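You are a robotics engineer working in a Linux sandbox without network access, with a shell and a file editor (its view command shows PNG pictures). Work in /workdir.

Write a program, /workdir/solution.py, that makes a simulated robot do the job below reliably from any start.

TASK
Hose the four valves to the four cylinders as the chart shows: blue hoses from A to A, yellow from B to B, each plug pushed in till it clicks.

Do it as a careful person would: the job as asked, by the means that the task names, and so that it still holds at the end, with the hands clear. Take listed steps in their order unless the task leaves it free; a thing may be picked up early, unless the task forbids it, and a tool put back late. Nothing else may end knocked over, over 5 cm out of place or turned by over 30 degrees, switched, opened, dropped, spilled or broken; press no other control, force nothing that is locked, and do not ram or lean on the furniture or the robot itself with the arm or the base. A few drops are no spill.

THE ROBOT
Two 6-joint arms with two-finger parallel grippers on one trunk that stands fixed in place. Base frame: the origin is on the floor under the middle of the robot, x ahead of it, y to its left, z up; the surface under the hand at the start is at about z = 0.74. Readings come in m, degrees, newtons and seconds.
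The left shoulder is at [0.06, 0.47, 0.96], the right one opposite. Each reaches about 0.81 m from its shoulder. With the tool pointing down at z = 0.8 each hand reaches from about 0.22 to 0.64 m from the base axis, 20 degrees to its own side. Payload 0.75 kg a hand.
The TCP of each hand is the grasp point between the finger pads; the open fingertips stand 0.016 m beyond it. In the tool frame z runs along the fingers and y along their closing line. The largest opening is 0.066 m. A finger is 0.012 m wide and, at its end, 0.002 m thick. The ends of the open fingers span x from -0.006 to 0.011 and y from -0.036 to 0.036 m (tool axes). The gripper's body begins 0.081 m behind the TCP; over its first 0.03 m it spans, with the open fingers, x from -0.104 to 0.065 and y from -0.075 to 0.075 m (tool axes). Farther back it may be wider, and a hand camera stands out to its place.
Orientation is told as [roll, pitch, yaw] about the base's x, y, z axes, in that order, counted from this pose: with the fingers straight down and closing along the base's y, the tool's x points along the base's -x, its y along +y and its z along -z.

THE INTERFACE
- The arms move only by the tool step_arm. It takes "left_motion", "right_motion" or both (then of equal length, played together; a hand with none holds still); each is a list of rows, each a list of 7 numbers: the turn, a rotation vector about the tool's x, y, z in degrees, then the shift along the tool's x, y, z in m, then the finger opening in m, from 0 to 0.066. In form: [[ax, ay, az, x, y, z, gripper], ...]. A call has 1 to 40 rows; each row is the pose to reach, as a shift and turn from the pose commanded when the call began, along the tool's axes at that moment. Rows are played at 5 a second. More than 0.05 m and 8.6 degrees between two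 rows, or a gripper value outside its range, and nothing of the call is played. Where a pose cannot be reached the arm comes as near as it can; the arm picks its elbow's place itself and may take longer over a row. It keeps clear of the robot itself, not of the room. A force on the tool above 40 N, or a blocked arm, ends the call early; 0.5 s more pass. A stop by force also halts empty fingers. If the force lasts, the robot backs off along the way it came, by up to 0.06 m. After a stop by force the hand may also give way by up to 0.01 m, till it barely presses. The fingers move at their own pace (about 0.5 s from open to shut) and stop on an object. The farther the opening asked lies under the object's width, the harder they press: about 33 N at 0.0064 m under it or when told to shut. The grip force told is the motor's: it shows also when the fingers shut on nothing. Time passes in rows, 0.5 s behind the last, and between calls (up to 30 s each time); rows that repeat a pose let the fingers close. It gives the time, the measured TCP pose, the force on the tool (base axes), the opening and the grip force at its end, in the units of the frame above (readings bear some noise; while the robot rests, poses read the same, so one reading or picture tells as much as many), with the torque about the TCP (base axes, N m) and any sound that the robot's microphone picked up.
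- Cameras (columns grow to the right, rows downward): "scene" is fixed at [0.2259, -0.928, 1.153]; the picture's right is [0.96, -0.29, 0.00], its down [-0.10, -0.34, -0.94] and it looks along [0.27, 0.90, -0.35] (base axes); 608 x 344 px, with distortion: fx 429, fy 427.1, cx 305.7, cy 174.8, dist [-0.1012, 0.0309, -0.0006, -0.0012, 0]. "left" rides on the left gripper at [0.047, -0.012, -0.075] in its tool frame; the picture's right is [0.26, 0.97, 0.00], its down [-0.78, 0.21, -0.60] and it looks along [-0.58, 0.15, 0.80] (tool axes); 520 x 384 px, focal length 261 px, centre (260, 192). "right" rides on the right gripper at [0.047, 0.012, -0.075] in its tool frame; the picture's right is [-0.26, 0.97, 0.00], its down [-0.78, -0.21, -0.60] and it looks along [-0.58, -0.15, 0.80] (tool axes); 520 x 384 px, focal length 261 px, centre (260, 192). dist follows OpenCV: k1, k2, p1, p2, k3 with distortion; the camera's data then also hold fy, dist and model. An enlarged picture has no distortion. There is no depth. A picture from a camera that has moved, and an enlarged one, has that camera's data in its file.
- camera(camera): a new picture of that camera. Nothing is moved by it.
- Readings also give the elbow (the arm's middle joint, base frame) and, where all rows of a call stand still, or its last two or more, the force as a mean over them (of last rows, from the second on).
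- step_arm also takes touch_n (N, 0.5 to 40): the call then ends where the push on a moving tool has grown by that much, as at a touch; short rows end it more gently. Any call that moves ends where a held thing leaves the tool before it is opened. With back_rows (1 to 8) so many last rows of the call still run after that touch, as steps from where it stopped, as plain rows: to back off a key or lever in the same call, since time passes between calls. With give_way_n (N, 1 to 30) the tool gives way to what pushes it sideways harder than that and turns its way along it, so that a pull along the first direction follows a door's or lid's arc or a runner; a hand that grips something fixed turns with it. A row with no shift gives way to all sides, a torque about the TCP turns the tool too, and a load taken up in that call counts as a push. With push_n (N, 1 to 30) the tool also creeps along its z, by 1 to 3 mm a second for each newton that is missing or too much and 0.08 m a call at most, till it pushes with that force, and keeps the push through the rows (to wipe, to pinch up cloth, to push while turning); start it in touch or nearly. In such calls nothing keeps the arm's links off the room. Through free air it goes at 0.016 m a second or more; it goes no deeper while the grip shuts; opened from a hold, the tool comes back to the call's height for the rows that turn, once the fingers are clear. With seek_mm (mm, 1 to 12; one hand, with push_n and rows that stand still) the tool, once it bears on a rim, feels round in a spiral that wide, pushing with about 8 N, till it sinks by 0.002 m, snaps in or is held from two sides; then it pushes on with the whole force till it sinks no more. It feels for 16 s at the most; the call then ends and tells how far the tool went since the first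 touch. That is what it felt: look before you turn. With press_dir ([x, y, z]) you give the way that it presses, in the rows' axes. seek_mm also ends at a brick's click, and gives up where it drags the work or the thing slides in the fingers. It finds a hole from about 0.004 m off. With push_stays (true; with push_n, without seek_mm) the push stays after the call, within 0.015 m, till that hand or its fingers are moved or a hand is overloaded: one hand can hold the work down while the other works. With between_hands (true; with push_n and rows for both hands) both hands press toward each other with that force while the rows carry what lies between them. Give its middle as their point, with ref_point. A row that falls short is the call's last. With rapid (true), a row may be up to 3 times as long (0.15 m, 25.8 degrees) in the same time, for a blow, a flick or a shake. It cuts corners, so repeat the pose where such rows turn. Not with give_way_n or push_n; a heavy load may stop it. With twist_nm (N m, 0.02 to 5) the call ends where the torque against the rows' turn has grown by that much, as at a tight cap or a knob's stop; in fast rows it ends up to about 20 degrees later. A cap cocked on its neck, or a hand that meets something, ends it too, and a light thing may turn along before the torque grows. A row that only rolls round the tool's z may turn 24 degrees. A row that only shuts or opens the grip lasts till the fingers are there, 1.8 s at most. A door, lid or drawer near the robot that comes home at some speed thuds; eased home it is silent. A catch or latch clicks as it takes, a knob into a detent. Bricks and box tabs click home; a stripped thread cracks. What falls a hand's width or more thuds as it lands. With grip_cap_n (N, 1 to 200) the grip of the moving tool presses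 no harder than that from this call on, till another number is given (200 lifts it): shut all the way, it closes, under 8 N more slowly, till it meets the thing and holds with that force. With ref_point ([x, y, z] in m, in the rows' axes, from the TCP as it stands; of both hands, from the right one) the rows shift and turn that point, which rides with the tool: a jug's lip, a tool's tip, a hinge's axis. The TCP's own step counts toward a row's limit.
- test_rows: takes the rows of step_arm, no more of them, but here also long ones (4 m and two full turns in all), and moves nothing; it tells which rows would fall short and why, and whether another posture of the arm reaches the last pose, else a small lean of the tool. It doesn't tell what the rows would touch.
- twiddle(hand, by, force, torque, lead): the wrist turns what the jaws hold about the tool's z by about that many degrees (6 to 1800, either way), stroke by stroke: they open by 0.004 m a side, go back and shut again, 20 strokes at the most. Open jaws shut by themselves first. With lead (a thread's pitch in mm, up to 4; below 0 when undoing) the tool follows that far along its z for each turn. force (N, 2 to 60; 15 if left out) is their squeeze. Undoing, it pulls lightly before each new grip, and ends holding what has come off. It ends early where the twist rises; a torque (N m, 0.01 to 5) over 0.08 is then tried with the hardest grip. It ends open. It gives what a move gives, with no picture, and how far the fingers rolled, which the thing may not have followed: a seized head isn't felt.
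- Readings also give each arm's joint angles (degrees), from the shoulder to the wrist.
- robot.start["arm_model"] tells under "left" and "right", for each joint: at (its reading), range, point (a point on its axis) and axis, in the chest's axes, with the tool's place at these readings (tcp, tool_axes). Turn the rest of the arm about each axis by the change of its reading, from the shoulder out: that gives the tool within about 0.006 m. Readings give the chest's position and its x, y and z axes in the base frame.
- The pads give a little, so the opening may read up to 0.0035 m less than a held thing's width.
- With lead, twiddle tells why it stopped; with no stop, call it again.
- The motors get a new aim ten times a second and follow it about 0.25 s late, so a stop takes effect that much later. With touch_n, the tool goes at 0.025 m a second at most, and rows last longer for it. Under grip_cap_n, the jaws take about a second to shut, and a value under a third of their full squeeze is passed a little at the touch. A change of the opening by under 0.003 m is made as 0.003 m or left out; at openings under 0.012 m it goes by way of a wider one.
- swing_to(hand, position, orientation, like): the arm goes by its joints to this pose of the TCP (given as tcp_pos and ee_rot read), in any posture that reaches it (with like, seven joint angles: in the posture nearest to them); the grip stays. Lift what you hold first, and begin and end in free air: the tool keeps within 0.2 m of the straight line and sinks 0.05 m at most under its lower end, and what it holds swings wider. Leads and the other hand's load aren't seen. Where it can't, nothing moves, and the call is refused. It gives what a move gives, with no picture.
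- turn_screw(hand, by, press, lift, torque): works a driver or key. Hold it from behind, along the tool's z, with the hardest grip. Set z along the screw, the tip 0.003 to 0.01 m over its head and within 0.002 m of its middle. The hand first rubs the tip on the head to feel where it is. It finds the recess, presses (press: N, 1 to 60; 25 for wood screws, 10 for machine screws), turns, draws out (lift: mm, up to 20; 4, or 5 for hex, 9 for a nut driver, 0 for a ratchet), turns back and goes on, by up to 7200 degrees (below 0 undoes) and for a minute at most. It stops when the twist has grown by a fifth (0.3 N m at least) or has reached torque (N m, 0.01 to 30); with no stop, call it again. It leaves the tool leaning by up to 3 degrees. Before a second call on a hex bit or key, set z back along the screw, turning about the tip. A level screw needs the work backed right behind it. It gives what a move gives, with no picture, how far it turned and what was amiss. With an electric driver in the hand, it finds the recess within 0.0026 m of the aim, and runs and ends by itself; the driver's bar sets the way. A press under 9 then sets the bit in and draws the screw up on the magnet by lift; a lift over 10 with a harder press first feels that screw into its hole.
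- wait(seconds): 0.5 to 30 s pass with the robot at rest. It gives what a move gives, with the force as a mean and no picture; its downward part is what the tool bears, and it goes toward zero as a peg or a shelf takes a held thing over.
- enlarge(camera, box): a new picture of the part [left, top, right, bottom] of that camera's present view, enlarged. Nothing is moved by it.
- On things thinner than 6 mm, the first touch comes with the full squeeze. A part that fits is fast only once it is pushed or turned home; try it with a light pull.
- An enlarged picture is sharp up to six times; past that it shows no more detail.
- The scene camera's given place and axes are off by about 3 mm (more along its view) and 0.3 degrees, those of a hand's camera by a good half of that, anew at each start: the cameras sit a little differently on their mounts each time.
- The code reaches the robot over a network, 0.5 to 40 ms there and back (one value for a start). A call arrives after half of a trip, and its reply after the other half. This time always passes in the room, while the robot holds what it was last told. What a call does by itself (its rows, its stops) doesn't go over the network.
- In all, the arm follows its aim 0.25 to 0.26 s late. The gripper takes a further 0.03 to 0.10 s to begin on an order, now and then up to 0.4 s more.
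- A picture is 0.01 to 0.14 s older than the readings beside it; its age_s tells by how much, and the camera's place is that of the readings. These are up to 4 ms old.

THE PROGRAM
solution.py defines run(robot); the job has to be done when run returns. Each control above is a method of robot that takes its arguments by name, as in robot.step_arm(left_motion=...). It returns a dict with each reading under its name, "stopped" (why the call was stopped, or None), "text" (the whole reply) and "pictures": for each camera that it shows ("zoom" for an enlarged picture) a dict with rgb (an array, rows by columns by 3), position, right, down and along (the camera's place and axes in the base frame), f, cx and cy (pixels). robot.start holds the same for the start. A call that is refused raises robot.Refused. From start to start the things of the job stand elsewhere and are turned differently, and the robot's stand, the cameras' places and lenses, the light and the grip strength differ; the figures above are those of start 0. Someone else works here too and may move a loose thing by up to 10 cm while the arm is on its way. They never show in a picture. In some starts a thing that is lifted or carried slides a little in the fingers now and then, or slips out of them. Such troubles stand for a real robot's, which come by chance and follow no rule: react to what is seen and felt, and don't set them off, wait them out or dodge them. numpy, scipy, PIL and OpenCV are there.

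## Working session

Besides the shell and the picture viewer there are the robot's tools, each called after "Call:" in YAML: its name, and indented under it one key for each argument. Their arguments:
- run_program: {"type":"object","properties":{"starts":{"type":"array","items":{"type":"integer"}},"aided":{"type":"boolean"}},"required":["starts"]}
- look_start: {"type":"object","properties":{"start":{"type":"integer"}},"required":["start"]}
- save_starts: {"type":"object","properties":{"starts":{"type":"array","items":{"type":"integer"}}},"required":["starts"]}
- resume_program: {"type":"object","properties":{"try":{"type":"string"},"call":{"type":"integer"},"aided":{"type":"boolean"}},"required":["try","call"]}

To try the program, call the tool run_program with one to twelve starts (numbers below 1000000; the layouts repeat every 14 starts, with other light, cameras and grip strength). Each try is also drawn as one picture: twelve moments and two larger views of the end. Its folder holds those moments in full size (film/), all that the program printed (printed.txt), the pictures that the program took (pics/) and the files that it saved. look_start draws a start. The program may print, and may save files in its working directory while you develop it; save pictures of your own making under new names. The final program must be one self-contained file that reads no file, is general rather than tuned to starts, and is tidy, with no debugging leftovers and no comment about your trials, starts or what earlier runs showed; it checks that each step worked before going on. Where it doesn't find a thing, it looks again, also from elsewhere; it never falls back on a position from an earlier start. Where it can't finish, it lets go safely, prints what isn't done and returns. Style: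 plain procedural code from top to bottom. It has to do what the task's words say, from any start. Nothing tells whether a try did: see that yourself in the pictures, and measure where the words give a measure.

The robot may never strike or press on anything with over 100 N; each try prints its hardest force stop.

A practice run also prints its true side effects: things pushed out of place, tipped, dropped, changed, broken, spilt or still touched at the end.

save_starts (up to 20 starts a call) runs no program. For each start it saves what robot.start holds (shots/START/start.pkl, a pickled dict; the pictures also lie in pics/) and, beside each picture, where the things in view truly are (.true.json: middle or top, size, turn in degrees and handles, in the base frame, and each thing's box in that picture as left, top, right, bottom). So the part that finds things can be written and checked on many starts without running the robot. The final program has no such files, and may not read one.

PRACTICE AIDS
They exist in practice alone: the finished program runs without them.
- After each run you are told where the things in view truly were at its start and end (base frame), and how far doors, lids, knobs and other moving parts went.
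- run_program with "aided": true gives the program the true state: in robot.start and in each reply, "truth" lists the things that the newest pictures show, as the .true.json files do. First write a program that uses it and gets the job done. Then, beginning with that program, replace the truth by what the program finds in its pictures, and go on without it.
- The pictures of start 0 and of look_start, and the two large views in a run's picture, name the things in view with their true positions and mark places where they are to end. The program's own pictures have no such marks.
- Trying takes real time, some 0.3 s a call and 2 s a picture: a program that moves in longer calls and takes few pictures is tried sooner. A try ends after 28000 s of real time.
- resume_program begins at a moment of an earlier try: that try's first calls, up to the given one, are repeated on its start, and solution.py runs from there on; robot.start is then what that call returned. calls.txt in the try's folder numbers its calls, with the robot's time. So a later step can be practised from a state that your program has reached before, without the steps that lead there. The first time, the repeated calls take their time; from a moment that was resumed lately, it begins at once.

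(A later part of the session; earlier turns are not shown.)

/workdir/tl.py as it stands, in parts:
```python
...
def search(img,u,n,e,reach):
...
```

Call:
run_program:
  starts: [14,15,17,23,26,27]

```text
start 14: the program ran to its end; ended at 308 s after 191 calls; force stops 0; side effects: none; picture: runs/019_start14/film.png
truly, at the start (base frame, m): blue air hose middle [0.386, 0.311, 0.743]; blue hose plug middle [0.362, 0.212, 0.746], turned 5.0 degrees; blue hose plug middle [0.406, 0.211, 0.746], turned 13.0 degrees; blue air hose middle [0.473, 0.282, 0.743]; blue hose plug middle [0.441, 0.186, 0.746], turned 0.0 degrees; blue hose plug middle [0.484, 0.181, 0.746], turned 8.0 degrees; blue air hose middle [0.578, 0.277, 0.744]; blue hose plug middle [0.536, 0.183, 0.746], turned 169.0 degrees; blue hose plug middle [0.577, 0.176, 0.746], turned 167.0 degrees; blue air hose middle [0.631, 0.24, 0.744]; blue hose plug middle [0.62, 0.135, 0.746], turned 4.0 degrees; blue hose plug middle [0.66, 0.147, 0.746], turned 0.0 degrees; yellow air hose middle [0.381, -0.386, 0.743]; yellow hose plug middle [0.357, -0.287, 0.746], turned 5.0 degrees; yellow hose plug middle [0.401, -0.286, 0.746], turned 178.0 degrees; yellow air hose middle [0.478, -0.365, 0.743]
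truly, at the end (base frame, m): blue air hose middle [0.502, 0.011, 0.888]; blue hose plug middle [0.522, -0.01, 0.806], turned 155.0 degrees; blue hose plug middle [0.448, 0.022, 0.805], turned 39.0 degrees; blue air hose middle [0.508, -0.096, 0.814]; blue hose plug middle [0.448, -0.122, 0.805], turned 135.0 degrees; blue hose plug middle [0.522, -0.09, 0.806], turned 78.0 degrees; blue air hose middle [0.578, 0.277, 0.744]; blue hose plug middle [0.536, 0.183, 0.746], turned 169.0 degrees; blue hose plug middle [0.577, 0.176, 0.746], turned 167.0 degrees; blue air hose middle [0.631, 0.24, 0.744]; blue hose plug middle [0.62, 0.135, 0.746], turned 4.0 degrees; blue hose plug middle [0.66, 0.147, 0.746], turned 0.0 degrees; yellow air hose middle [0.518, -0.12, 0.828]; yellow hose plug middle [0.6, -0.09, 0.806], turned 60.0 degrees; yellow hose plug middle [0.402, -0.122, 0.805], turned 83.0 degrees; yellow air hose middle [0.478, -0.365, 0.743]
seated 6 []

start 15: the program ran to its end; ended at 370 s after 246 calls; force stops 0; side effects: none; picture: runs/019_start15/film.png
truly, at the start (base frame, m): blue air hose middle [0.262, 0.3, 0.743]; blue hose plug middle [0.236, 0.202, 0.746], turned 4.0 degrees; blue hose plug middle [0.279, 0.2, 0.746], turned 11.0 degrees; blue air hose middle [0.372, 0.301, 0.745]; blue hose plug middle [0.346, 0.204, 0.746], turned 174.0 degrees; blue hose plug middle [0.382, 0.2, 0.746], turned 177.0 degrees; blue air hose middle [0.43, 0.269, 0.744]; blue hose plug middle [0.432, 0.171, 0.746], turned 16.0 degrees; blue hose plug middle [0.468, 0.172, 0.746], turned 13.0 degrees; blue air hose middle [0.525, 0.277, 0.743]; blue hose plug middle [0.545, 0.176, 0.746], turned 24.0 degrees; blue hose plug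 middle [0.584, 0.196, 0.746], turned 25.0 degrees; yellow air hose middle [0.269, -0.368, 0.743]; yellow hose plug middle [0.26, -0.267, 0.746], turned -3.0 degrees; yellow hose plug middle [0.304, -0.272, 0.746], turned 170.0 degrees; yellow air hose middle [0.348, -0.391, 0.743]
truly, at the end (base frame, m): blue air hose middle [0.386, -0.123, 0.904]; blue hose plug middle [0.421, -0.169, 0.809], turned 37.0 degrees; blue hose plug middle [0.348, -0.074, 0.805], turned 91.0 degrees; blue air hose middle [0.372, 0.301, 0.745]; blue hose plug middle [0.346, 0.204, 0.746], turned 174.0 degrees; blue hose plug middle [0.382, 0.2, 0.746], turned 177.0 degrees; blue air hose middle [0.43, 0.269, 0.744]; blue hose plug middle [0.432, 0.171, 0.746], turned 16.0 degrees; blue hose plug middle [0.468, 0.172, 0.746], turned 13.0 degrees; blue air hose middle [0.525, 0.277, 0.743]; blue hose plug middle [0.545, 0.176, 0.746], turned 24.0 degrees; blue hose plug middle [0.584, 0.196, 0.746], turned 25.0 degrees; yellow air hose middle [0.419, -0.138, 0.822]; yellow hose plug middle [0.5, -0.09, 0.806], turned 13.0 degrees; yellow hose plug middle [0.302, -0.122, 0.805], turned 75.0 degrees; yellow air hose middle [0.407, -0.125, 0.829]
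seated 6 [(322.6, 'regrip'), (338.1, 'regrip'), (353.9, 'regrip')]

start 17: the program ran to its end; ended at 302 s after 188 calls; force stops 0; side effects: none; picture: runs/019_start17/film.png
truly, at the start (base frame, m): blue air hose middle [0.31, 0.26, 0.744]; blue hose plug middle [0.327, 0.159, 0.746], turned -159.0 degrees; blue hose plug middle [0.374, 0.179, 0.747], turned -77.0 degrees; blue air hose middle [0.376, 0.206, 0.744]; blue hose plug middle [0.349, 0.1, 0.746], turned 175.0 degrees; blue hose plug middle [0.393, 0.113, 0.746], turned -5.0 degrees; blue air hose middle [0.436, 0.227, 0.744]; blue hose plug middle [0.459, 0.137, 0.747], turned 4.0 degrees; blue hose plug middle [0.501, 0.139, 0.746], turned 28.0 degrees; blue air hose middle [0.594, 0.244, 0.743]; blue hose plug middle [0.584, 0.142, 0.746], turned 14.0 degrees; blue hose plug middle [0.628, 0.148, 0.746], turned 22.0 degrees; yellow air hose middle [0.268, -0.458, 0.743]; yellow hose plug middle [0.281, -0.353, 0.746], turned -18.0 degrees; yellow hose plug middle [0.321, -0.375, 0.747], turned -18.0 degrees; yellow air hose middle [0.348, -0.405, 0.744]
truly, at the end (base frame, m): blue air hose middle [0.482, -0.158, 0.843]; blue hose plug middle [0.398, -0.172, 0.805], turned 111.0 degrees; blue hose plug middle [0.472, -0.14, 0.806], turned 72.0 degrees; blue air hose middle [0.467, -0.149, 0.845]; blue hose plug middle [0.398, -0.124, 0.805], turned 135.0 degrees; blue hose plug middle [0.472, -0.22, 0.806], turned 76.0 degrees; blue air hose middle [0.389, 0.145, 0.743]; blue hose plug middle [0.474, 0.109, 0.746], turned -94.0 degrees; blue hose plug middle [0.497, 0.138, 0.746], turned -103.0 degrees; blue air hose middle [0.594, 0.244, 0.743]; blue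 hose plug middle [0.584, 0.142, 0.746], turned 14.0 degrees; blue hose plug middle [0.628, 0.148, 0.746], turned 22.0 degrees; yellow air hose middle [0.468, -0.17, 0.83]; yellow hose plug middle [0.55, -0.14, 0.806], turned 67.0 degrees; yellow hose plug middle [0.352, -0.172, 0.805], turned 79.0 degrees; yellow air hose middle [0.339, -0.401, 0.743]
seated 6 []

start 23: the program ran to its end; ended at 315 s after 197 calls; force stops 0; side effects: none; picture: runs/019_start23/film.png
truly, at the start (base frame, m): blue air hose middle [0.269, 0.352, 0.743]; blue hose plug middle [0.24, 0.255, 0.746], turned 2.0 degrees; blue hose plug middle [0.284, 0.251, 0.746], turned 10.0 degrees; blue air hose middle [0.404, 0.406, 0.744]; blue hose plug middle [0.344, 0.323, 0.746], turned 156.0 degrees; blue hose plug middle [0.383, 0.308, 0.746], turned 160.0 degrees; blue air hose middle [0.404, 0.389, 0.747]; blue hose plug middle [0.444, 0.296, 0.747], turned 23.0 degrees; blue hose plug middle [0.475, 0.318, 0.746], turned 32.0 degrees; blue air hose middle [0.587, 0.36, 0.743]; blue hose plug middle [0.575, 0.259, 0.746], turned 12.0 degrees; blue hose plug middle [0.619, 0.263, 0.746], turned 20.0 degrees; yellow air hose middle [0.282, -0.288, 0.744]; yellow hose plug middle [0.232, -0.197, 0.746], turned 18.0 degrees; yellow hose plug middle [0.273, -0.19, 0.746], turned 18.0 degrees; yellow air hose middle [0.341, -0.272, 0.744]
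truly, at the end (base frame, m): blue air hose middle [0.416, 0.117, 0.836]; blue hose plug middle [0.422, 0.17, 0.806], turned -174.0 degrees; blue hose plug middle [0.348, 0.074, 0.805], turned 108.0 degrees; blue air hose middle [0.404, 0.406, 0.744]; blue hose plug middle [0.344, 0.323, 0.746], turned 156.0 degrees; blue hose plug middle [0.383, 0.308, 0.746], turned 160.0 degrees; blue air hose middle [0.404, 0.389, 0.747]; blue hose plug middle [0.444, 0.296, 0.747], turned 23.0 degrees; blue hose plug middle [0.475, 0.318, 0.746], turned 32.0 degrees; blue air hose middle [0.587, 0.36, 0.743]; blue hose plug middle [0.575, 0.259, 0.746], turned 12.0 degrees; blue hose plug middle [0.619, 0.263, 0.746], turned 20.0 degrees; yellow air hose middle [0.413, 0.097, 0.825]; yellow hose plug middle [0.5, 0.09, 0.806], turned 62.0 degrees; yellow hose plug middle [0.302, 0.122, 0.805], turned 120.0 degrees; yellow air hose middle [0.412, 0.095, 0.819]
seated 6 []

start 26: the program ran to its end; ended at 305 s after 194 calls; force stops 0; side effects: none; picture: runs/019_start26/film.png
truly, at the start (base frame, m): blue air hose middle [0.305, 0.241, 0.74]; blue hose plug middle [0.336, 0.143, 0.746], turned -148.0 degrees; blue hose plug middle [0.374, 0.166, 0.746], turned -149.0 degrees; blue air hose middle [0.421, 0.237, 0.743]; blue hose plug middle [0.419, 0.135, 0.746], turned 18.0 degrees; blue hose plug middle [0.462, 0.144, 0.746], turned 26.0 degrees; blue air hose middle [0.523, 0.257, 0.743]; blue hose plug middle [0.53, 0.155, 0.746], turned 23.0 degrees; blue hose plug middle [0.572, 0.168, 0.746], turned 30.0 degrees; blue air hose middle [0.653, 0.206, 0.743]; blue hose plug middle [0.645, 0.104, 0.746], turned 14.0 degrees; blue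 hose plug middle [0.688, 0.11, 0.746], turned 22.0 degrees; yellow air hose middle [0.367, -0.401, 0.743]; yellow hose plug middle [0.338, -0.302, 0.746], turned 7.0 degrees; yellow hose plug middle [0.382, -0.3, 0.746], turned -179.0 degrees; yellow air hose middle [0.496, -0.414, 0.744]
truly, at the end (base frame, m): blue air hose middle [0.532, -0.157, 0.86]; blue hose plug middle [0.448, -0.172, 0.805], turned 98.0 degrees; blue hose plug middle [0.522, -0.14, 0.806], turned 33.0 degrees; blue air hose middle [0.516, -0.15, 0.854]; blue hose plug middle [0.448, -0.124, 0.805], turned 143.0 degrees; blue hose plug middle [0.522, -0.22, 0.806], turned 63.0 degrees; blue air hose middle [0.523, 0.257, 0.743]; blue hose plug middle [0.53, 0.155, 0.746], turned 23.0 degrees; blue hose plug middle [0.572, 0.168, 0.746], turned 30.0 degrees; blue air hose middle [0.653, 0.206, 0.743]; blue hose plug middle [0.645, 0.104, 0.746], turned 14.0 degrees; blue hose plug middle [0.688, 0.11, 0.746], turned 22.0 degrees; yellow air hose middle [0.516, -0.165, 0.825]; yellow hose plug middle [0.6, -0.14, 0.806], turned 56.0 degrees; yellow hose plug middle [0.402, -0.172, 0.805], turned 113.0 degrees; yellow air hose middle [0.496, -0.414, 0.744]
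seated 6 []

start 27: the program ran to its end; ended at 351 s after 239 calls; force stops 0; side effects: none; picture: runs/019_start27/film.png
truly, at the start (base frame, m): blue air hose middle [0.292, 0.245, 0.743]; blue hose plug middle [0.326, 0.148, 0.746], turned 45.0 degrees; blue air hose middle [0.36, 0.281, 0.743]; blue hose plug middle [0.387, 0.183, 0.746], turned 35.0 degrees; blue hose plug middle [0.426, 0.203, 0.746], turned 75.0 degrees; blue air hose middle [0.472, 0.277, 0.743]; blue hose plug middle [0.469, 0.175, 0.746], turned 17.0 degrees; blue hose plug middle [0.512, 0.183, 0.746], turned 25.0 degrees; blue air hose middle [0.614, 0.277, 0.743]; blue hose plug middle [0.567, 0.188, 0.746], turned -9.0 degrees; blue hose plug middle [0.609, 0.176, 0.746], turned -1.0 degrees; yellow air hose middle [0.315, -0.348, 0.743]; yellow hose plug middle [0.297, -0.247, 0.746], turned 2.0 degrees; yellow hose plug middle [0.341, -0.249, 0.746], turned 175.0 degrees; yellow air hose middle [0.402, -0.362, 0.743]; yellow hose plug middle [0.382, -0.261, 0.746], turned 3.0 degrees
truly, at the end (base frame, m): blue air hose middle [0.433, -0.008, 0.812]; blue hose plug middle [0.472, -0.01, 0.806], turned 112.0 degrees; blue hose plug middle [0.398, 0.022, 0.805], turned 99.0 degrees; blue air hose middle [0.466, -0.093, 0.836]; blue hose plug middle [0.398, -0.074, 0.805], turned 146.0 degrees; blue hose plug middle [0.471, -0.17, 0.809], turned 83.0 degrees; blue air hose middle [0.472, 0.277, 0.743]; blue hose plug middle [0.469, 0.175, 0.746], turned 17.0 degrees; blue hose plug middle [0.512, 0.183, 0.746], turned 25.0 degrees; blue air hose middle [0.614, 0.277, 0.743]; blue hose plug middle [0.567, 0.188, 0.746], turned -9.0 degrees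; blue hose plug middle [0.609, 0.176, 0.746], turned -1.0 degrees; yellow air hose middle [0.469, -0.138, 0.822]; yellow hose plug middle [0.55, -0.09, 0.806], turned 11.0 degrees; yellow hose plug middle [0.352, -0.122, 0.805], turned 84.0 degrees; yellow air hose middle [0.402, -0.362, 0.743]
seated 6 [(302.6, 'regrip'), (317.7, 'regrip'), (333.2, 'regrip')]
```

```bash
cd /workdir; awk '$2>296' runs/019_start15/dev.log | cut -c1-190 | tail -52
```

```text
184 296.8 plug_in right ('cylinder', 3, 'A') 1 15 ('slant 50', array([1.5, 0.1, 1.3]))
187 303.9 held right 0.81 [ 0.1 -0.3  0.5] [-0.4 -0.4  0.5] 0.0108
187 303.9 hole 1.0 [ 0.1 -0.2  0.2]
190 307.6 try 0 [-0.8 -0.1  3.8] [ 0.8  1.9 -0.7] [ 1.3  1.6 -0.6] [-5. -3. 14.]
194 312.3 try 0 [1.2 0.5 2.5] [ 0.4 -0.4 -1.1] [ 0.7 -0.3 -5.8] [-1. -1. 12.]
195 313.4 push 14 [ 0.6 -0.6 -8.1] [-5. -6. 20.] [-0.3 -0.2  0.2 -0.8 -0.3  0.9] 
196 314.6 push 20 [ 0.5 -0.3 -9.6] [-4. -5. 22.] [-0.2  0.1 -0.1 -0.1 -0.3  0. ] 
197 315.7 push 25 [ 0.5 -0.1 -9.7] [-0.  0. 29.] [-0.2  0.1 -0.2  0.3 -0.4 -0.4] 
198 316.9 push 30 [  0.5   0.1 -10. ] [-2. -4. 36.] [-0.3  0.1 -0.1 -0.3 -0.4  0.8] 
199 318.2 push 34 [ -0.7  -0.1 -11.7] [-3. -6. 37.] [-0.5  0.1 -0.2  0.6 -1.4 -0.8] 
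203 322.6 upright right 0.88 0.77 [ 0.4209 -0.1692  0.8078] [ 0.0205 -0.0358 -0.9991]
203 322.6 SEAT ('cylinder', 3, 'A')  [-0.1  0.7 12.8] [ 0.1  0.5 13. ]
205 324.6 upright right 0.93 0.77 [ 0.4208 -0.1692  0.8082] [ 0.0317 -0.0431 -0.9986]
205 324.6   off [29.8 -1.8  0.1]
207 326.2 upright right 0.85 0.77 [ 0.421  -0.1692  0.8082] [ 0.0451 -0.0368 -0.9983]
207 326.2   off [-0.8  1.2 -0.7]
208 327.6 closed right 0.0108 ('slant 47', array([3.9, 0. , 0.6]))
209 328.9 push 14 [ 1.1  0.2 -8.7] [-5. -3. 16.] [-0.   0.1 -0.2  0.   0.1 -0.5] 
210 330.1 push 20 [ 1.1  0.3 -9. ] [-6. -4. 23.] [-0.2  0.  -0.1 -0.4 -0.4  0. ] 
211 331.2 push 25 [ 1.2  0.1 -9.5] [-1. -4. 25.] [-0.3  0.1 -0.3 -0.  -0.6 -0.5] 
212 332.3 push 30 [  1.1   0.3 -10. ] [ 0. -1. 33.] [-0.4  0.1 -0.1 -0.9 -0.8  0.6] 
213 333.6 push 34 [ -0.2   0.1 -12.4] [ 2. -2. 32.] [-0.5  0.3 -0.1 -0.9 -1.2  1. ] 
217 338.1 upright right 0.86 0.74 [ 0.4207 -0.1694  0.8081] [ 0.0338 -0.017  -0.9993]
217 338.1 SEAT ('cylinder', 3, 'A')  [-0.3  0.5 13.1] [-0.1  0.3 13.3]
219 340.1 upright right 0.94 0.73 [ 0.4207 -0.1694  0.8086] [ 0.0366 -0.0229 -0.9991]
219 340.1   off [28.8 -0.3 -0. ]
221 341.7 upright right 0.87 0.76 [ 0.4207 -0.1694  0.8085] [ 0.0674 -0.0198 -0.9975]
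221 341.7   off [-0.  -0.1  0.1]
222 343.1 closed right 0.0108 ('slant 46', array([ 3.2,  0. , -0.3]))
223 344.2 push 14 [ 1.7  0.5 -9. ] [-4. -4. 17.] [-0.1  0.2 -0.3 -0.2  0.   0. ] 
224 345.3 push 20 [ 1.7  0.5 -9.1] [-0. -2. 25.] [-0.2  0.2 -0.2 -0.7 -0.1  0.8] 
225 346.5 push 25 [ 1.3  0.  -9.7] [-1. -4. 25.] [-0.3  0.2 -0.2 -0.3 -0.4  0.2] 
226 347.6 push 30 [  1.4   0.3 -10. ] [ 5. -1. 31.] [-0.4  0.2 -0.2 -0.6 -0.7  0.6] 
227 348.8 push 34 [ -0.2   0.2 -13.9] [ 3. -2. 34.] [-0.5  0.6 -0.1 -1.  -1.   1.1] 
231 353.9 upright right 0.86 0.76 [ 0.4208 -0.169   0.8084] [ 0.0249 -0.0375 -0.999 ]
231 353.9 SEAT ('cylinder', 3, 'A')  [-0.1  0.9 13.4] [-0.   0.7 13.5]
233 355.7 upright right 0.92 0.76 [ 0.4213 -0.1691  0.8082] [ 0.0368 -0.0448 -0.9983]
233 355.7   off [31.5  0.4 -0.2]
235 357.3 upright right 0.88 0.81 [ 0.4205 -0.1691  0.8087] [ 0.0768 -0.0398 -0.9963]
235 357.3   off [-1.1 -1.3  0.3]
236 358.7 closed right 0.0108 ('slant 45', array([ 5.2,  0. , 14.4]))
237 359.8 push 14 [ 0.2  1.9 -8.5] [-2. -2. 15.] [ 0.4  0.1  0.1 -1.4  0.5  1.5] 
238 360.9 push 20 [ 0.1  1.6 -9. ] [-1. -2. 23.] [ 0.   0.   0.1 -1.2 -0.2  1.3] 
239 362.1 push 25 [ -1.9   1.2 -12.5] [-1. -3. 24.] [-0.1  0.3  0.  -0.1 -0.7  0.2] snap
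243 366.7 upright right 0.81 0.81 [ 0.4202 -0.1694  0.8095] [ 0.0366 -0.0314 -0.9988]
243 366.7 SEAT ('cylinder', 3, 'A') snap [-0.8  0.5 14.5] [-0.7  0.3 14.7]
```

```bash
cd /workdir && awk '$2>280' runs/019_start27/dev.log | grep "plug_in\|try\|push\|SEAT\|closed\|TEXT" | cut -c1-170; grep -h TEXT runs/019*/dev.log | cut -d' ' -f3- | cut -c1-150 | sed 's/[0-9.]\+/N/g' | sort | uniq -c | sort -rn | head
```

```text
178 280.1 SEAT ('valve', 2, 'A') snap [ 0.3 -0.6 10.9] [ 0.3 -0.8 11.1]
180 284.9 plug_in right ('cylinder', 3, 'A') 1 60 ('slant 50', array([ 4.5, -0.1,  1.6]))
186 292.4 try 0 [0.7 0.7 3.1] [ 0.8  0.6 -0.3] [-1.1  0.  -5.1] [-2.  2. 10.]
187 293.5 push 14 [ 0.3 -0.6 -8. ] [-4.  2. 20.] [ 0.1 -0.2  0.1  0.7 -0.4 -0.2] 
188 294.6 push 20 [ 0.3 -0.6 -9.2] [-4.  6. 24.] [ 0.1 -0.  -0.2 -0.2 -0.5  0.4] 
189 295.7 push 25 [  0.4  -0.5 -10.5] [-3.  4. 27.] [ 0.3  0.1 -0.2  0.2 -0.7 -0.2] 
190 296.9 push 30 [ -0.4  -0.3 -12.2] [ 1.  4. 28.] [ 0.4  0.2 -0.2  0.1 -1.1 -0.1] 
191 298.0 push 34 [ -0.8  -0.4 -13.3] [ 0.  4. 31.] [ 0.5  0.3 -0.1  0.3 -1.3 -0.4] 
195 302.6 SEAT ('cylinder', 3, 'A')  [ 0.2  1.5 13.1] [ 0.6  1.1 13. ]
200 307.5 closed right 0.0109 ('slant 52', array([4.6, 0. , 1.3]))
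201 308.6 push 14 [ 1.2 -0.3 -8.7] [-1.  2. 16.] [ 0.2 -0.  -0.5 -1.3 -0.7  1.2] 
202 309.7 push 20 [ 1.4 -0.2 -9. ] [-7.  6. 24.] [ 0.3  0.  -0.3 -0.  -0.5  0.1] 
203 310.9 push 25 [  1.4  -0.4 -10. ] [ 1.  1. 24.] [ 0.4  0.1 -0.2  0.6 -0.9 -0.2] 
204 312.0 push 30 [  0.1  -0.2 -13.6] [ 3.  2. 32.] [ 0.4  0.5 -0.3  0.3 -1.1 -0.4] 
205 313.1 push 34 [ -1.1   0.  -14.7] [ 3.  1. 32.] [ 0.5  0.5 -0.2  0.2 -1.4 -0.3] 
209 317.7 SEAT ('cylinder', 3, 'A')  [-0.6  0.4 13.8] [-0.2  0.  13.7]
214 322.8 closed right 0.0109 ('slant 49', array([4.2, 0. , 1.3]))
215 324.1 push 14 [ 1.3 -0.1 -8.6] [-4.  3. 17.] [-0.   0.1 -0.2  0.2  0.3 -0.5] 
216 325.2 push 20 [ 1.4 -0.3 -8.9] [-5.  3. 25.] [ 0.1  0.1 -0.3 -0.1 -0.   0.3] 
217 326.4 push 25 [  0.9  -0.3 -10.1] [-3.  3. 30.] [ 0.3  0.2 -0.3 -0.2 -0.6  0.4] 
218 327.5 push 30 [  0.1   0.  -13.8] [-1.  4. 27.] [ 0.5  0.5 -0.3  0.1 -1.2  0.3] 
219 328.6 push 34 [ -0.3  -0.  -14.6] [ 3.  1. 33.] [ 0.5  0.5 -0.3  0.2 -1.3 -0.3] 
223 333.2 SEAT ('cylinder', 3, 'A')  [ 0.2  1.7 13.1] [ 0.6  1.3 13. ]
228 337.9 closed right 0.0109 ('slant 47', array([ 3.9,  0. , 14.5]))
229 339.0 push 14 [ 0.9  0.7 -8. ] [-5.  4. 16.] [ 0.1 -0.1  0.2  1.1  0.1 -0.9] 
230 340.2 push 20 [ 1.1  0.2 -8.8] [-3.  6. 22.] [ 0.3 -0.   0.1  1.2 -0.4 -1.1] 
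231 341.3 push 25 [ -0.5   0.8 -12.3] [-5.  4. 24.] [ 0.3  0.3  0.2  1.  -0.6 -1. ] 
232 342.7 push 30 [ -3.    1.1 -17.9] [ 1.  2. 24.] [ 0.4  0.8  0.2  0.3 -1.1 -0.4] snap
236 347.4 SEAT ('cylinder', 3, 'A') snap [-0.8  0.3 13.3] [-0.4 -0.1 13.2]
```

```bash
cd /workdir && cat > st.py <<'EOF'
import sys,glob,re
# one line per plug: port, hand, grip depth, tries, pushes (force:depth), seat height
for d in sorted(sum((glob.glob(f'runs/{a}*') for a in sys.argv[1:]),[])):
    print(d[5:]); cur=None
    for l in open(d+'/dev.log'):
        w=l.split(); k=w[2] if len(w)>2 else ''
        A=[list(map(float,x.replace(',',' ').split())) for x in re.findall(r'\[([-\d\s.,e]+)\]',l)]
        if k=='plug_in':
            if cur: print(cur)
            m=re.search(r"plug_in (\w)\w+ \('(\w)\w+', (\d), '(\w)'\) (\d+) (\S+) \('slant (\d+)",l); cur=f" {w[0]:>4} {m[1]} {m[2]}{m[3]}{m[4]} az{m[6]:>4} s{m[7]} d{A[0][0]:+.1f} "
        elif k=='hole' and float(w[3])<0.7: cur+=f'H{w[3]} '
        elif k=='try': cur+=f't({A[2][0]:.1f},{A[2][2]:.1f}) '
        elif k=='push': cur+=f"{w[3]}:{A[0][2]:.1f}{'*' if 'snap' in l else ''} "
        elif k=='SEAT': cur+=f'=> {A[0][2]:.1f} | '
    if cur: print(cur)
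EOF
python3 st.py 019
```

```text
019_start14
   56 l c1A az -25 s48 d-0.5 t(0.6,-5.3) 14:-7.3 20:-11.6* => 10.2 | 
   70 r v0A az  25 s50 d+2.0 t(0.4,-5.4) 14:-10.1* => 11.4 | 
  108 l v3A az -45 s48 d-0.8 t(0.5,-4.9) 14:-11.1* => 10.5 | 
  121 r c2A az  65 s50 d+0.6 H0.58 t(0.1,-5.4) 14:-8.4 20:-12.0* => 10.0 | 
  161 l v3B az -80 s49 d+0.4 t(1.3,-4.6) 14:-6.5 20:-7.0 25:-11.9* => 10.3 | 
  176 r c2B az  60 s46 d-0.9 t(0.4,-6.0) 14:-7.8 20:-11.8* => 10.4 | 
019_start15
   57 l v3B az -95 s50 d+1.4 t(0.5,-5.2) 14:-7.5 20:-11.7* => 9.6 | 
   71 r c2B az  15 s46 d-0.0 t(0.5,-0.9) t(0.7,-5.3) 14:-11.4* => 10.2 | 
  111 l v2B az -90 s50 d+2.5 t(2.4,-0.7) t(-0.3,-5.9) 14:-7.9 20:-12.0* => 9.9 | 
  129 r c3B az  60 s46 d-0.2 t(3.1,-0.3) t(0.2,-5.0) 14:-9.3 20:-11.3* => 10.5 | 
  170 l v2A az -90 s47 d-0.5 t(-0.0,-5.4) 14:-8.2 20:-11.6* => 10.3 | 
  184 r c3A az  15 s50 d+1.5 t(1.3,-0.6) t(0.7,-5.8) 14:-8.1 20:-9.6 25:-9.7 30:-10.0 34:-11.7 => 12.8 | 14:-8.7 20:-9.0 25:-9.5 30:-10.0 34:-12.4 => 13.1 | 14:-9.0 20:-9.1 25:-9.7 30:-10.0 34:-13.9 => 13.4 | 14:-8.5 20:-9.0 25:-12.5* => 14.5 | 
019_start17
   55 r c2A az  60 s49 d+0.9 t(0.2,-5.7) 14:-11.0* => 10.4 | 
   68 l v3A az -60 s48 d-1.5 t(0.0,-5.0) 14:-7.5 20:-11.6* => 9.6 | 
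  109 l v3B az -80 s49 d+2.6 t(0.8,-5.3) 14:-7.7 20:-11.9* => 10.3 | 
  123 r c2B az  60 s46 d-0.8 t(0.6,-4.8) 14:-9.9* => 10.3 | 
  159 l v2A az -40 s48 d-0.7 t(0.3,-5.0) 14:-7.3 20:-11.7* => 10.0 | 
  173 r c3A az  55 s49 d+1.9 t(0.1,-5.3) 14:-9.6 20:-11.2* => 10.4 | 
019_start23
   59 l v0B az -35 s49 d+3.1 t(1.1,-4.8) 14:-8.8 20:-11.4* => 10.5 | 
   73 r c1B az  40 s47 d-0.9 t(0.4,-5.1) 14:-7.5 20:-8.1 25:-12.3* => 10.7 | 
  113 l c0B az -10 s49 d+2.2 t(2.0,-4.8) 14:-7.0 20:-7.5 25:-12.0* => 10.5 | 
  128 r v1B az  40 s46 d-0.8 t(1.9,-0.5) t(0.1,-5.4) 14:-9.3 20:-11.8* => 10.5 | 
  169 l c0A az -15 s47 d-0.3 t(1.3,-4.8) 14:-7.5 20:-11.5* => 10.4 | 
  183 r v1A az  90 s49 d+0.2 t(-0.4,-5.6) 14:-11.5* => 10.4 | 
019_start26
   56 r c2A az  10 s49 d+1.7 t(0.6,-4.8) 14:-9.1 20:-11.9* => 10.5 | 
   70 l v3A az -60 s47 d-2.4 H0.56 t(-0.5,-5.6) 14:-6.8 20:-11.3* => 11.0 | 
  112 l v3B az -50 s49 d+1.2 t(0.5,-5.5) 14:-7.3 20:-9.6 25:-12.4* => 10.5 | 
  127 r c2B az  55 s46 d-0.9 t(0.1,-4.8) 14:-7.0 20:-12.0* => 10.0 | 
  164 l v2A az -40 s48 d-0.0 t(1.3,-5.4) 14:-7.1 20:-7.9 25:-12.1* => 11.0 | 
  179 r c3A az  55 s49 d+2.7 t(-0.8,-5.0) 14:-8.3 20:-12.0* => 10.2 | 
019_start27
   56 l c1A az -70 s48 d+0.1 t(-0.7,-5.0) 14:-10.4* => 11.4 | 
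   69 r v0A az  80 s50 d+2.2 t(1.1,-5.5) 14:-7.6 20:-12.0* => 10.8 | 
  109 l v3B az -85 s51 d+1.5 t(0.7,-4.7) 14:-7.2 20:-11.3* => 10.6 | 
  123 r c2B az  10 s46 d-1.3 t(0.1,-5.2) 14:-7.6 20:-12.0* => 10.4 | 
  166 l v2A az -35 s48 d-0.2 t(0.7,-4.6) 14:-7.6 20:-11.1* => 10.9 | 
  180 r c3A az  60 s50 d+4.5 t(-1.1,-5.1) 14:-8.0 20:-9.2 25:-10.5 30:-12.2 34:-13.3 => 13.1 | 14:-8.7 20:-9.0 25:-10.0 30:-13.6 34:-14.7 => 13.8 | 14:-8.6 20:-8.9 25:-10.1 30:-13.8 34:-14.6 => 13.1 | 14:-8.0 20:-8.8 25:-12.3 30:-17.9* => 13.3 | 
```

```bash
cd /workdir && python3 ld.py 3 0.8 019_start15:187,203,243 019_start27:178,195,236
```

```text
(no output)
```

View /workdir/m.png

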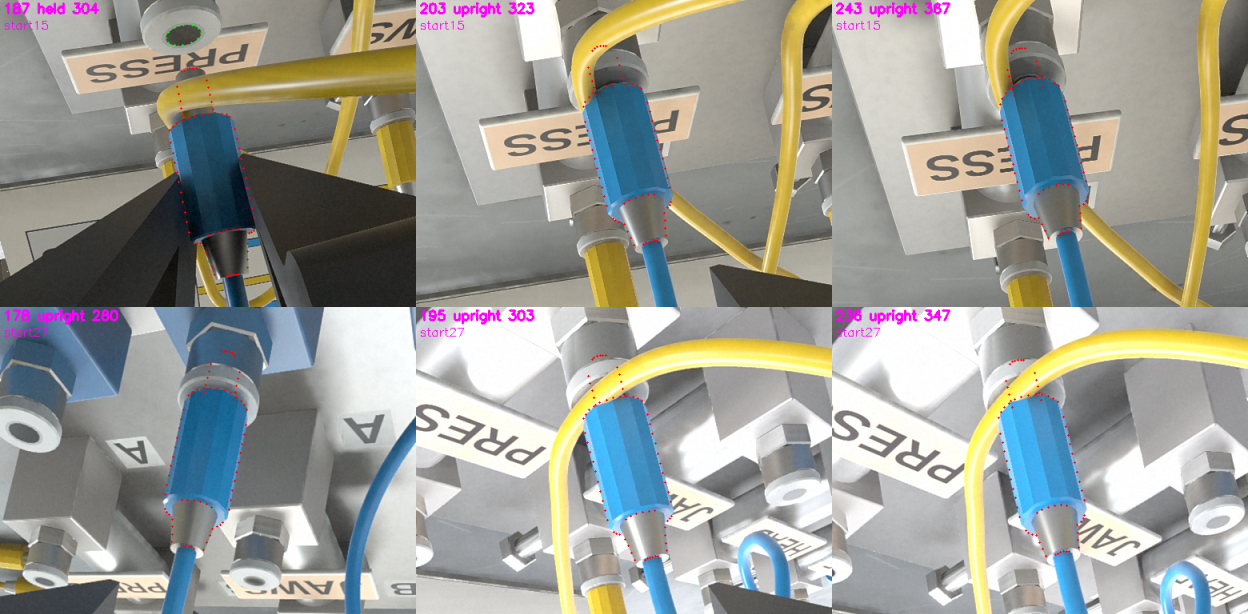

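```bash
cd /workdir && ls && wc -l src/*.py && cat mk.sh tail.py dev_tail.py
```

```text
D.pkl
D2.pkl
board.py
cal.py
dev.py
dev_tail.py
fitdims.py
fitq.py
fitq2.py
ld.py
lib.py
lib0.py
lib1.py
lib2.py
m.png
m_scene.png
mk.sh
mont.py
pics
plug.py
runs
shots
sim.py
solution.py
src
st.py
start0
state1.pkl
t.py
tail.py
tail_ins.py
tl.py
  403 src/a_arm.py
  221 src/b_plate.py
  222 src/c_plug.py
  156 src/e_steps.py
  342 src/f_job.py
 1344 total
#!/bin/bash
# usage: mk.sh tail.py  -> solution.py ; also lib.py (no tail)
cat src/[a-w]_*.py > lib.py
cat lib.py dev_tail.py $1 > solution.py
cat >> lib.py <<'EOT'
def dbg(*a): pass
def note(*a): pass
def log(*a): pass
def extra(): pass
EOT
LINKS=[(('valve',v,l),('cylinder',c,l)) for v,c in enumerate((1,0,3,2)) for l in 'AB']
def run(robot):
    begin(Spy(robot)); job.scene={k:v for k,v in robot.start['pictures']['scene'].items() if k!='rgb'}
    try:
        find_plate(); job.todo=plan(LINKS); dbg('plan',job.todo)
        for k in range(NH):
            save('state_%d.pkl'%job.robot.n); dbg('HOSE',k,job.todo[0])
            ok=connect(job.todo.pop(0)); peek(on_plate(140,0,70),0.13)
            if not ok: break
    finally:
        dump(); print('seated',len(job.seated),SETBACKS)
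NH=3


import pickle, time, os
np.set_printoptions(precision=4, suppress=True, linewidth=160)
LOG=[]; NOTES=[]; SETBACKS=[]
class Spy:
    def __init__(s,r,n=0): s.r=r; s.n=n; s.start=r.start; s.Refused=r.Refused
    def __getattr__(s,name):
        def f(**k):
            s.n+=1
            return getattr(s.r,name)(**k)
        return f
def dbg(*a):
    with open('dev.log','a') as f: print(getattr(job.robot,'n',0),job.reply['time_s'],*a,file=f)
def describe(hand):
    centre, axis = job.arm[hand].plug
    slant = np.degrees(np.arctan2(axis[0], axis[2]))
    return 'slant %.0f'%slant, ((centre - held_at(slant)[0]) @ rot_y(slant) / MM).round(1)
def save(name):
    pickle.dump({k: v for k, v in vars(job).items() if k not in ('robot', 'reply', 'edges')}, open(name, 'wb'))
def restore(robot,name,n):
    vars(job).update(pickle.load(open(name,'rb'))); job.robot=Spy(robot,n); job.reply=robot.start
def log(kind,hand,picture,colour,c,a):
    P=SimpleNamespace(**{k:v for k,v in vars(picture).items() if k!='rgb'}); P.sum=int(picture.rgb.sum())
    LOG.append(dict(kind=kind,hand=hand,picture=P,colour=colour,c=c,a=a,pose=pose(hand),t=job.reply['time_s'],plate=job.plate,plug=job.arm[hand].plug,opening=opening(hand)))
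def peek(P,half):
    pic=job.scene; d=np.asarray(P)-pic['position']; z=d@pic['along']; u=np.array([pic['cx']+pic['f']*(d@pic['right'])/z,pic['cy']+pic['f']*(d@pic['down'])/z]); s=half*pic['f']/z
    try: job.robot.enlarge(camera='scene',box=[int(b) for b in (max(0,u[0]-s*1.77),max(0,u[1]-s),min(608,u[0]+s*1.77),min(344,u[1]+s))])
    except Exception as e: print('peek',e)
    P=SimpleNamespace(n=job.robot.n); LOG.append(dict(kind='peek',picture=P,t=job.reply['time_s']))
def peek_all(): peek(on_plate(130,0,130),0.22)
def note(kind,*a):
    r=job.reply
    NOTES.append((kind,r['time_s'],a,{h:(joints(h),r[h+'_force'],r[h+'_moment'],r[h+'_opening'],r[h+'_finger_force']) for h in HANDS},r.get('heard'),job.robot.n))
def dump(): pickle.dump(NOTES,open('notes.pkl','wb')); pickle.dump(LOG,open('log.pkl','wb'))
def extra():
    x=[l for l in job.reply['text'].split('\n') if not l.startswith(('time_s','left_','right_','chest','left joints allow','right joints allow','stops so far','heard: snap'))]
    if x: dbg('TEXT',x)
```

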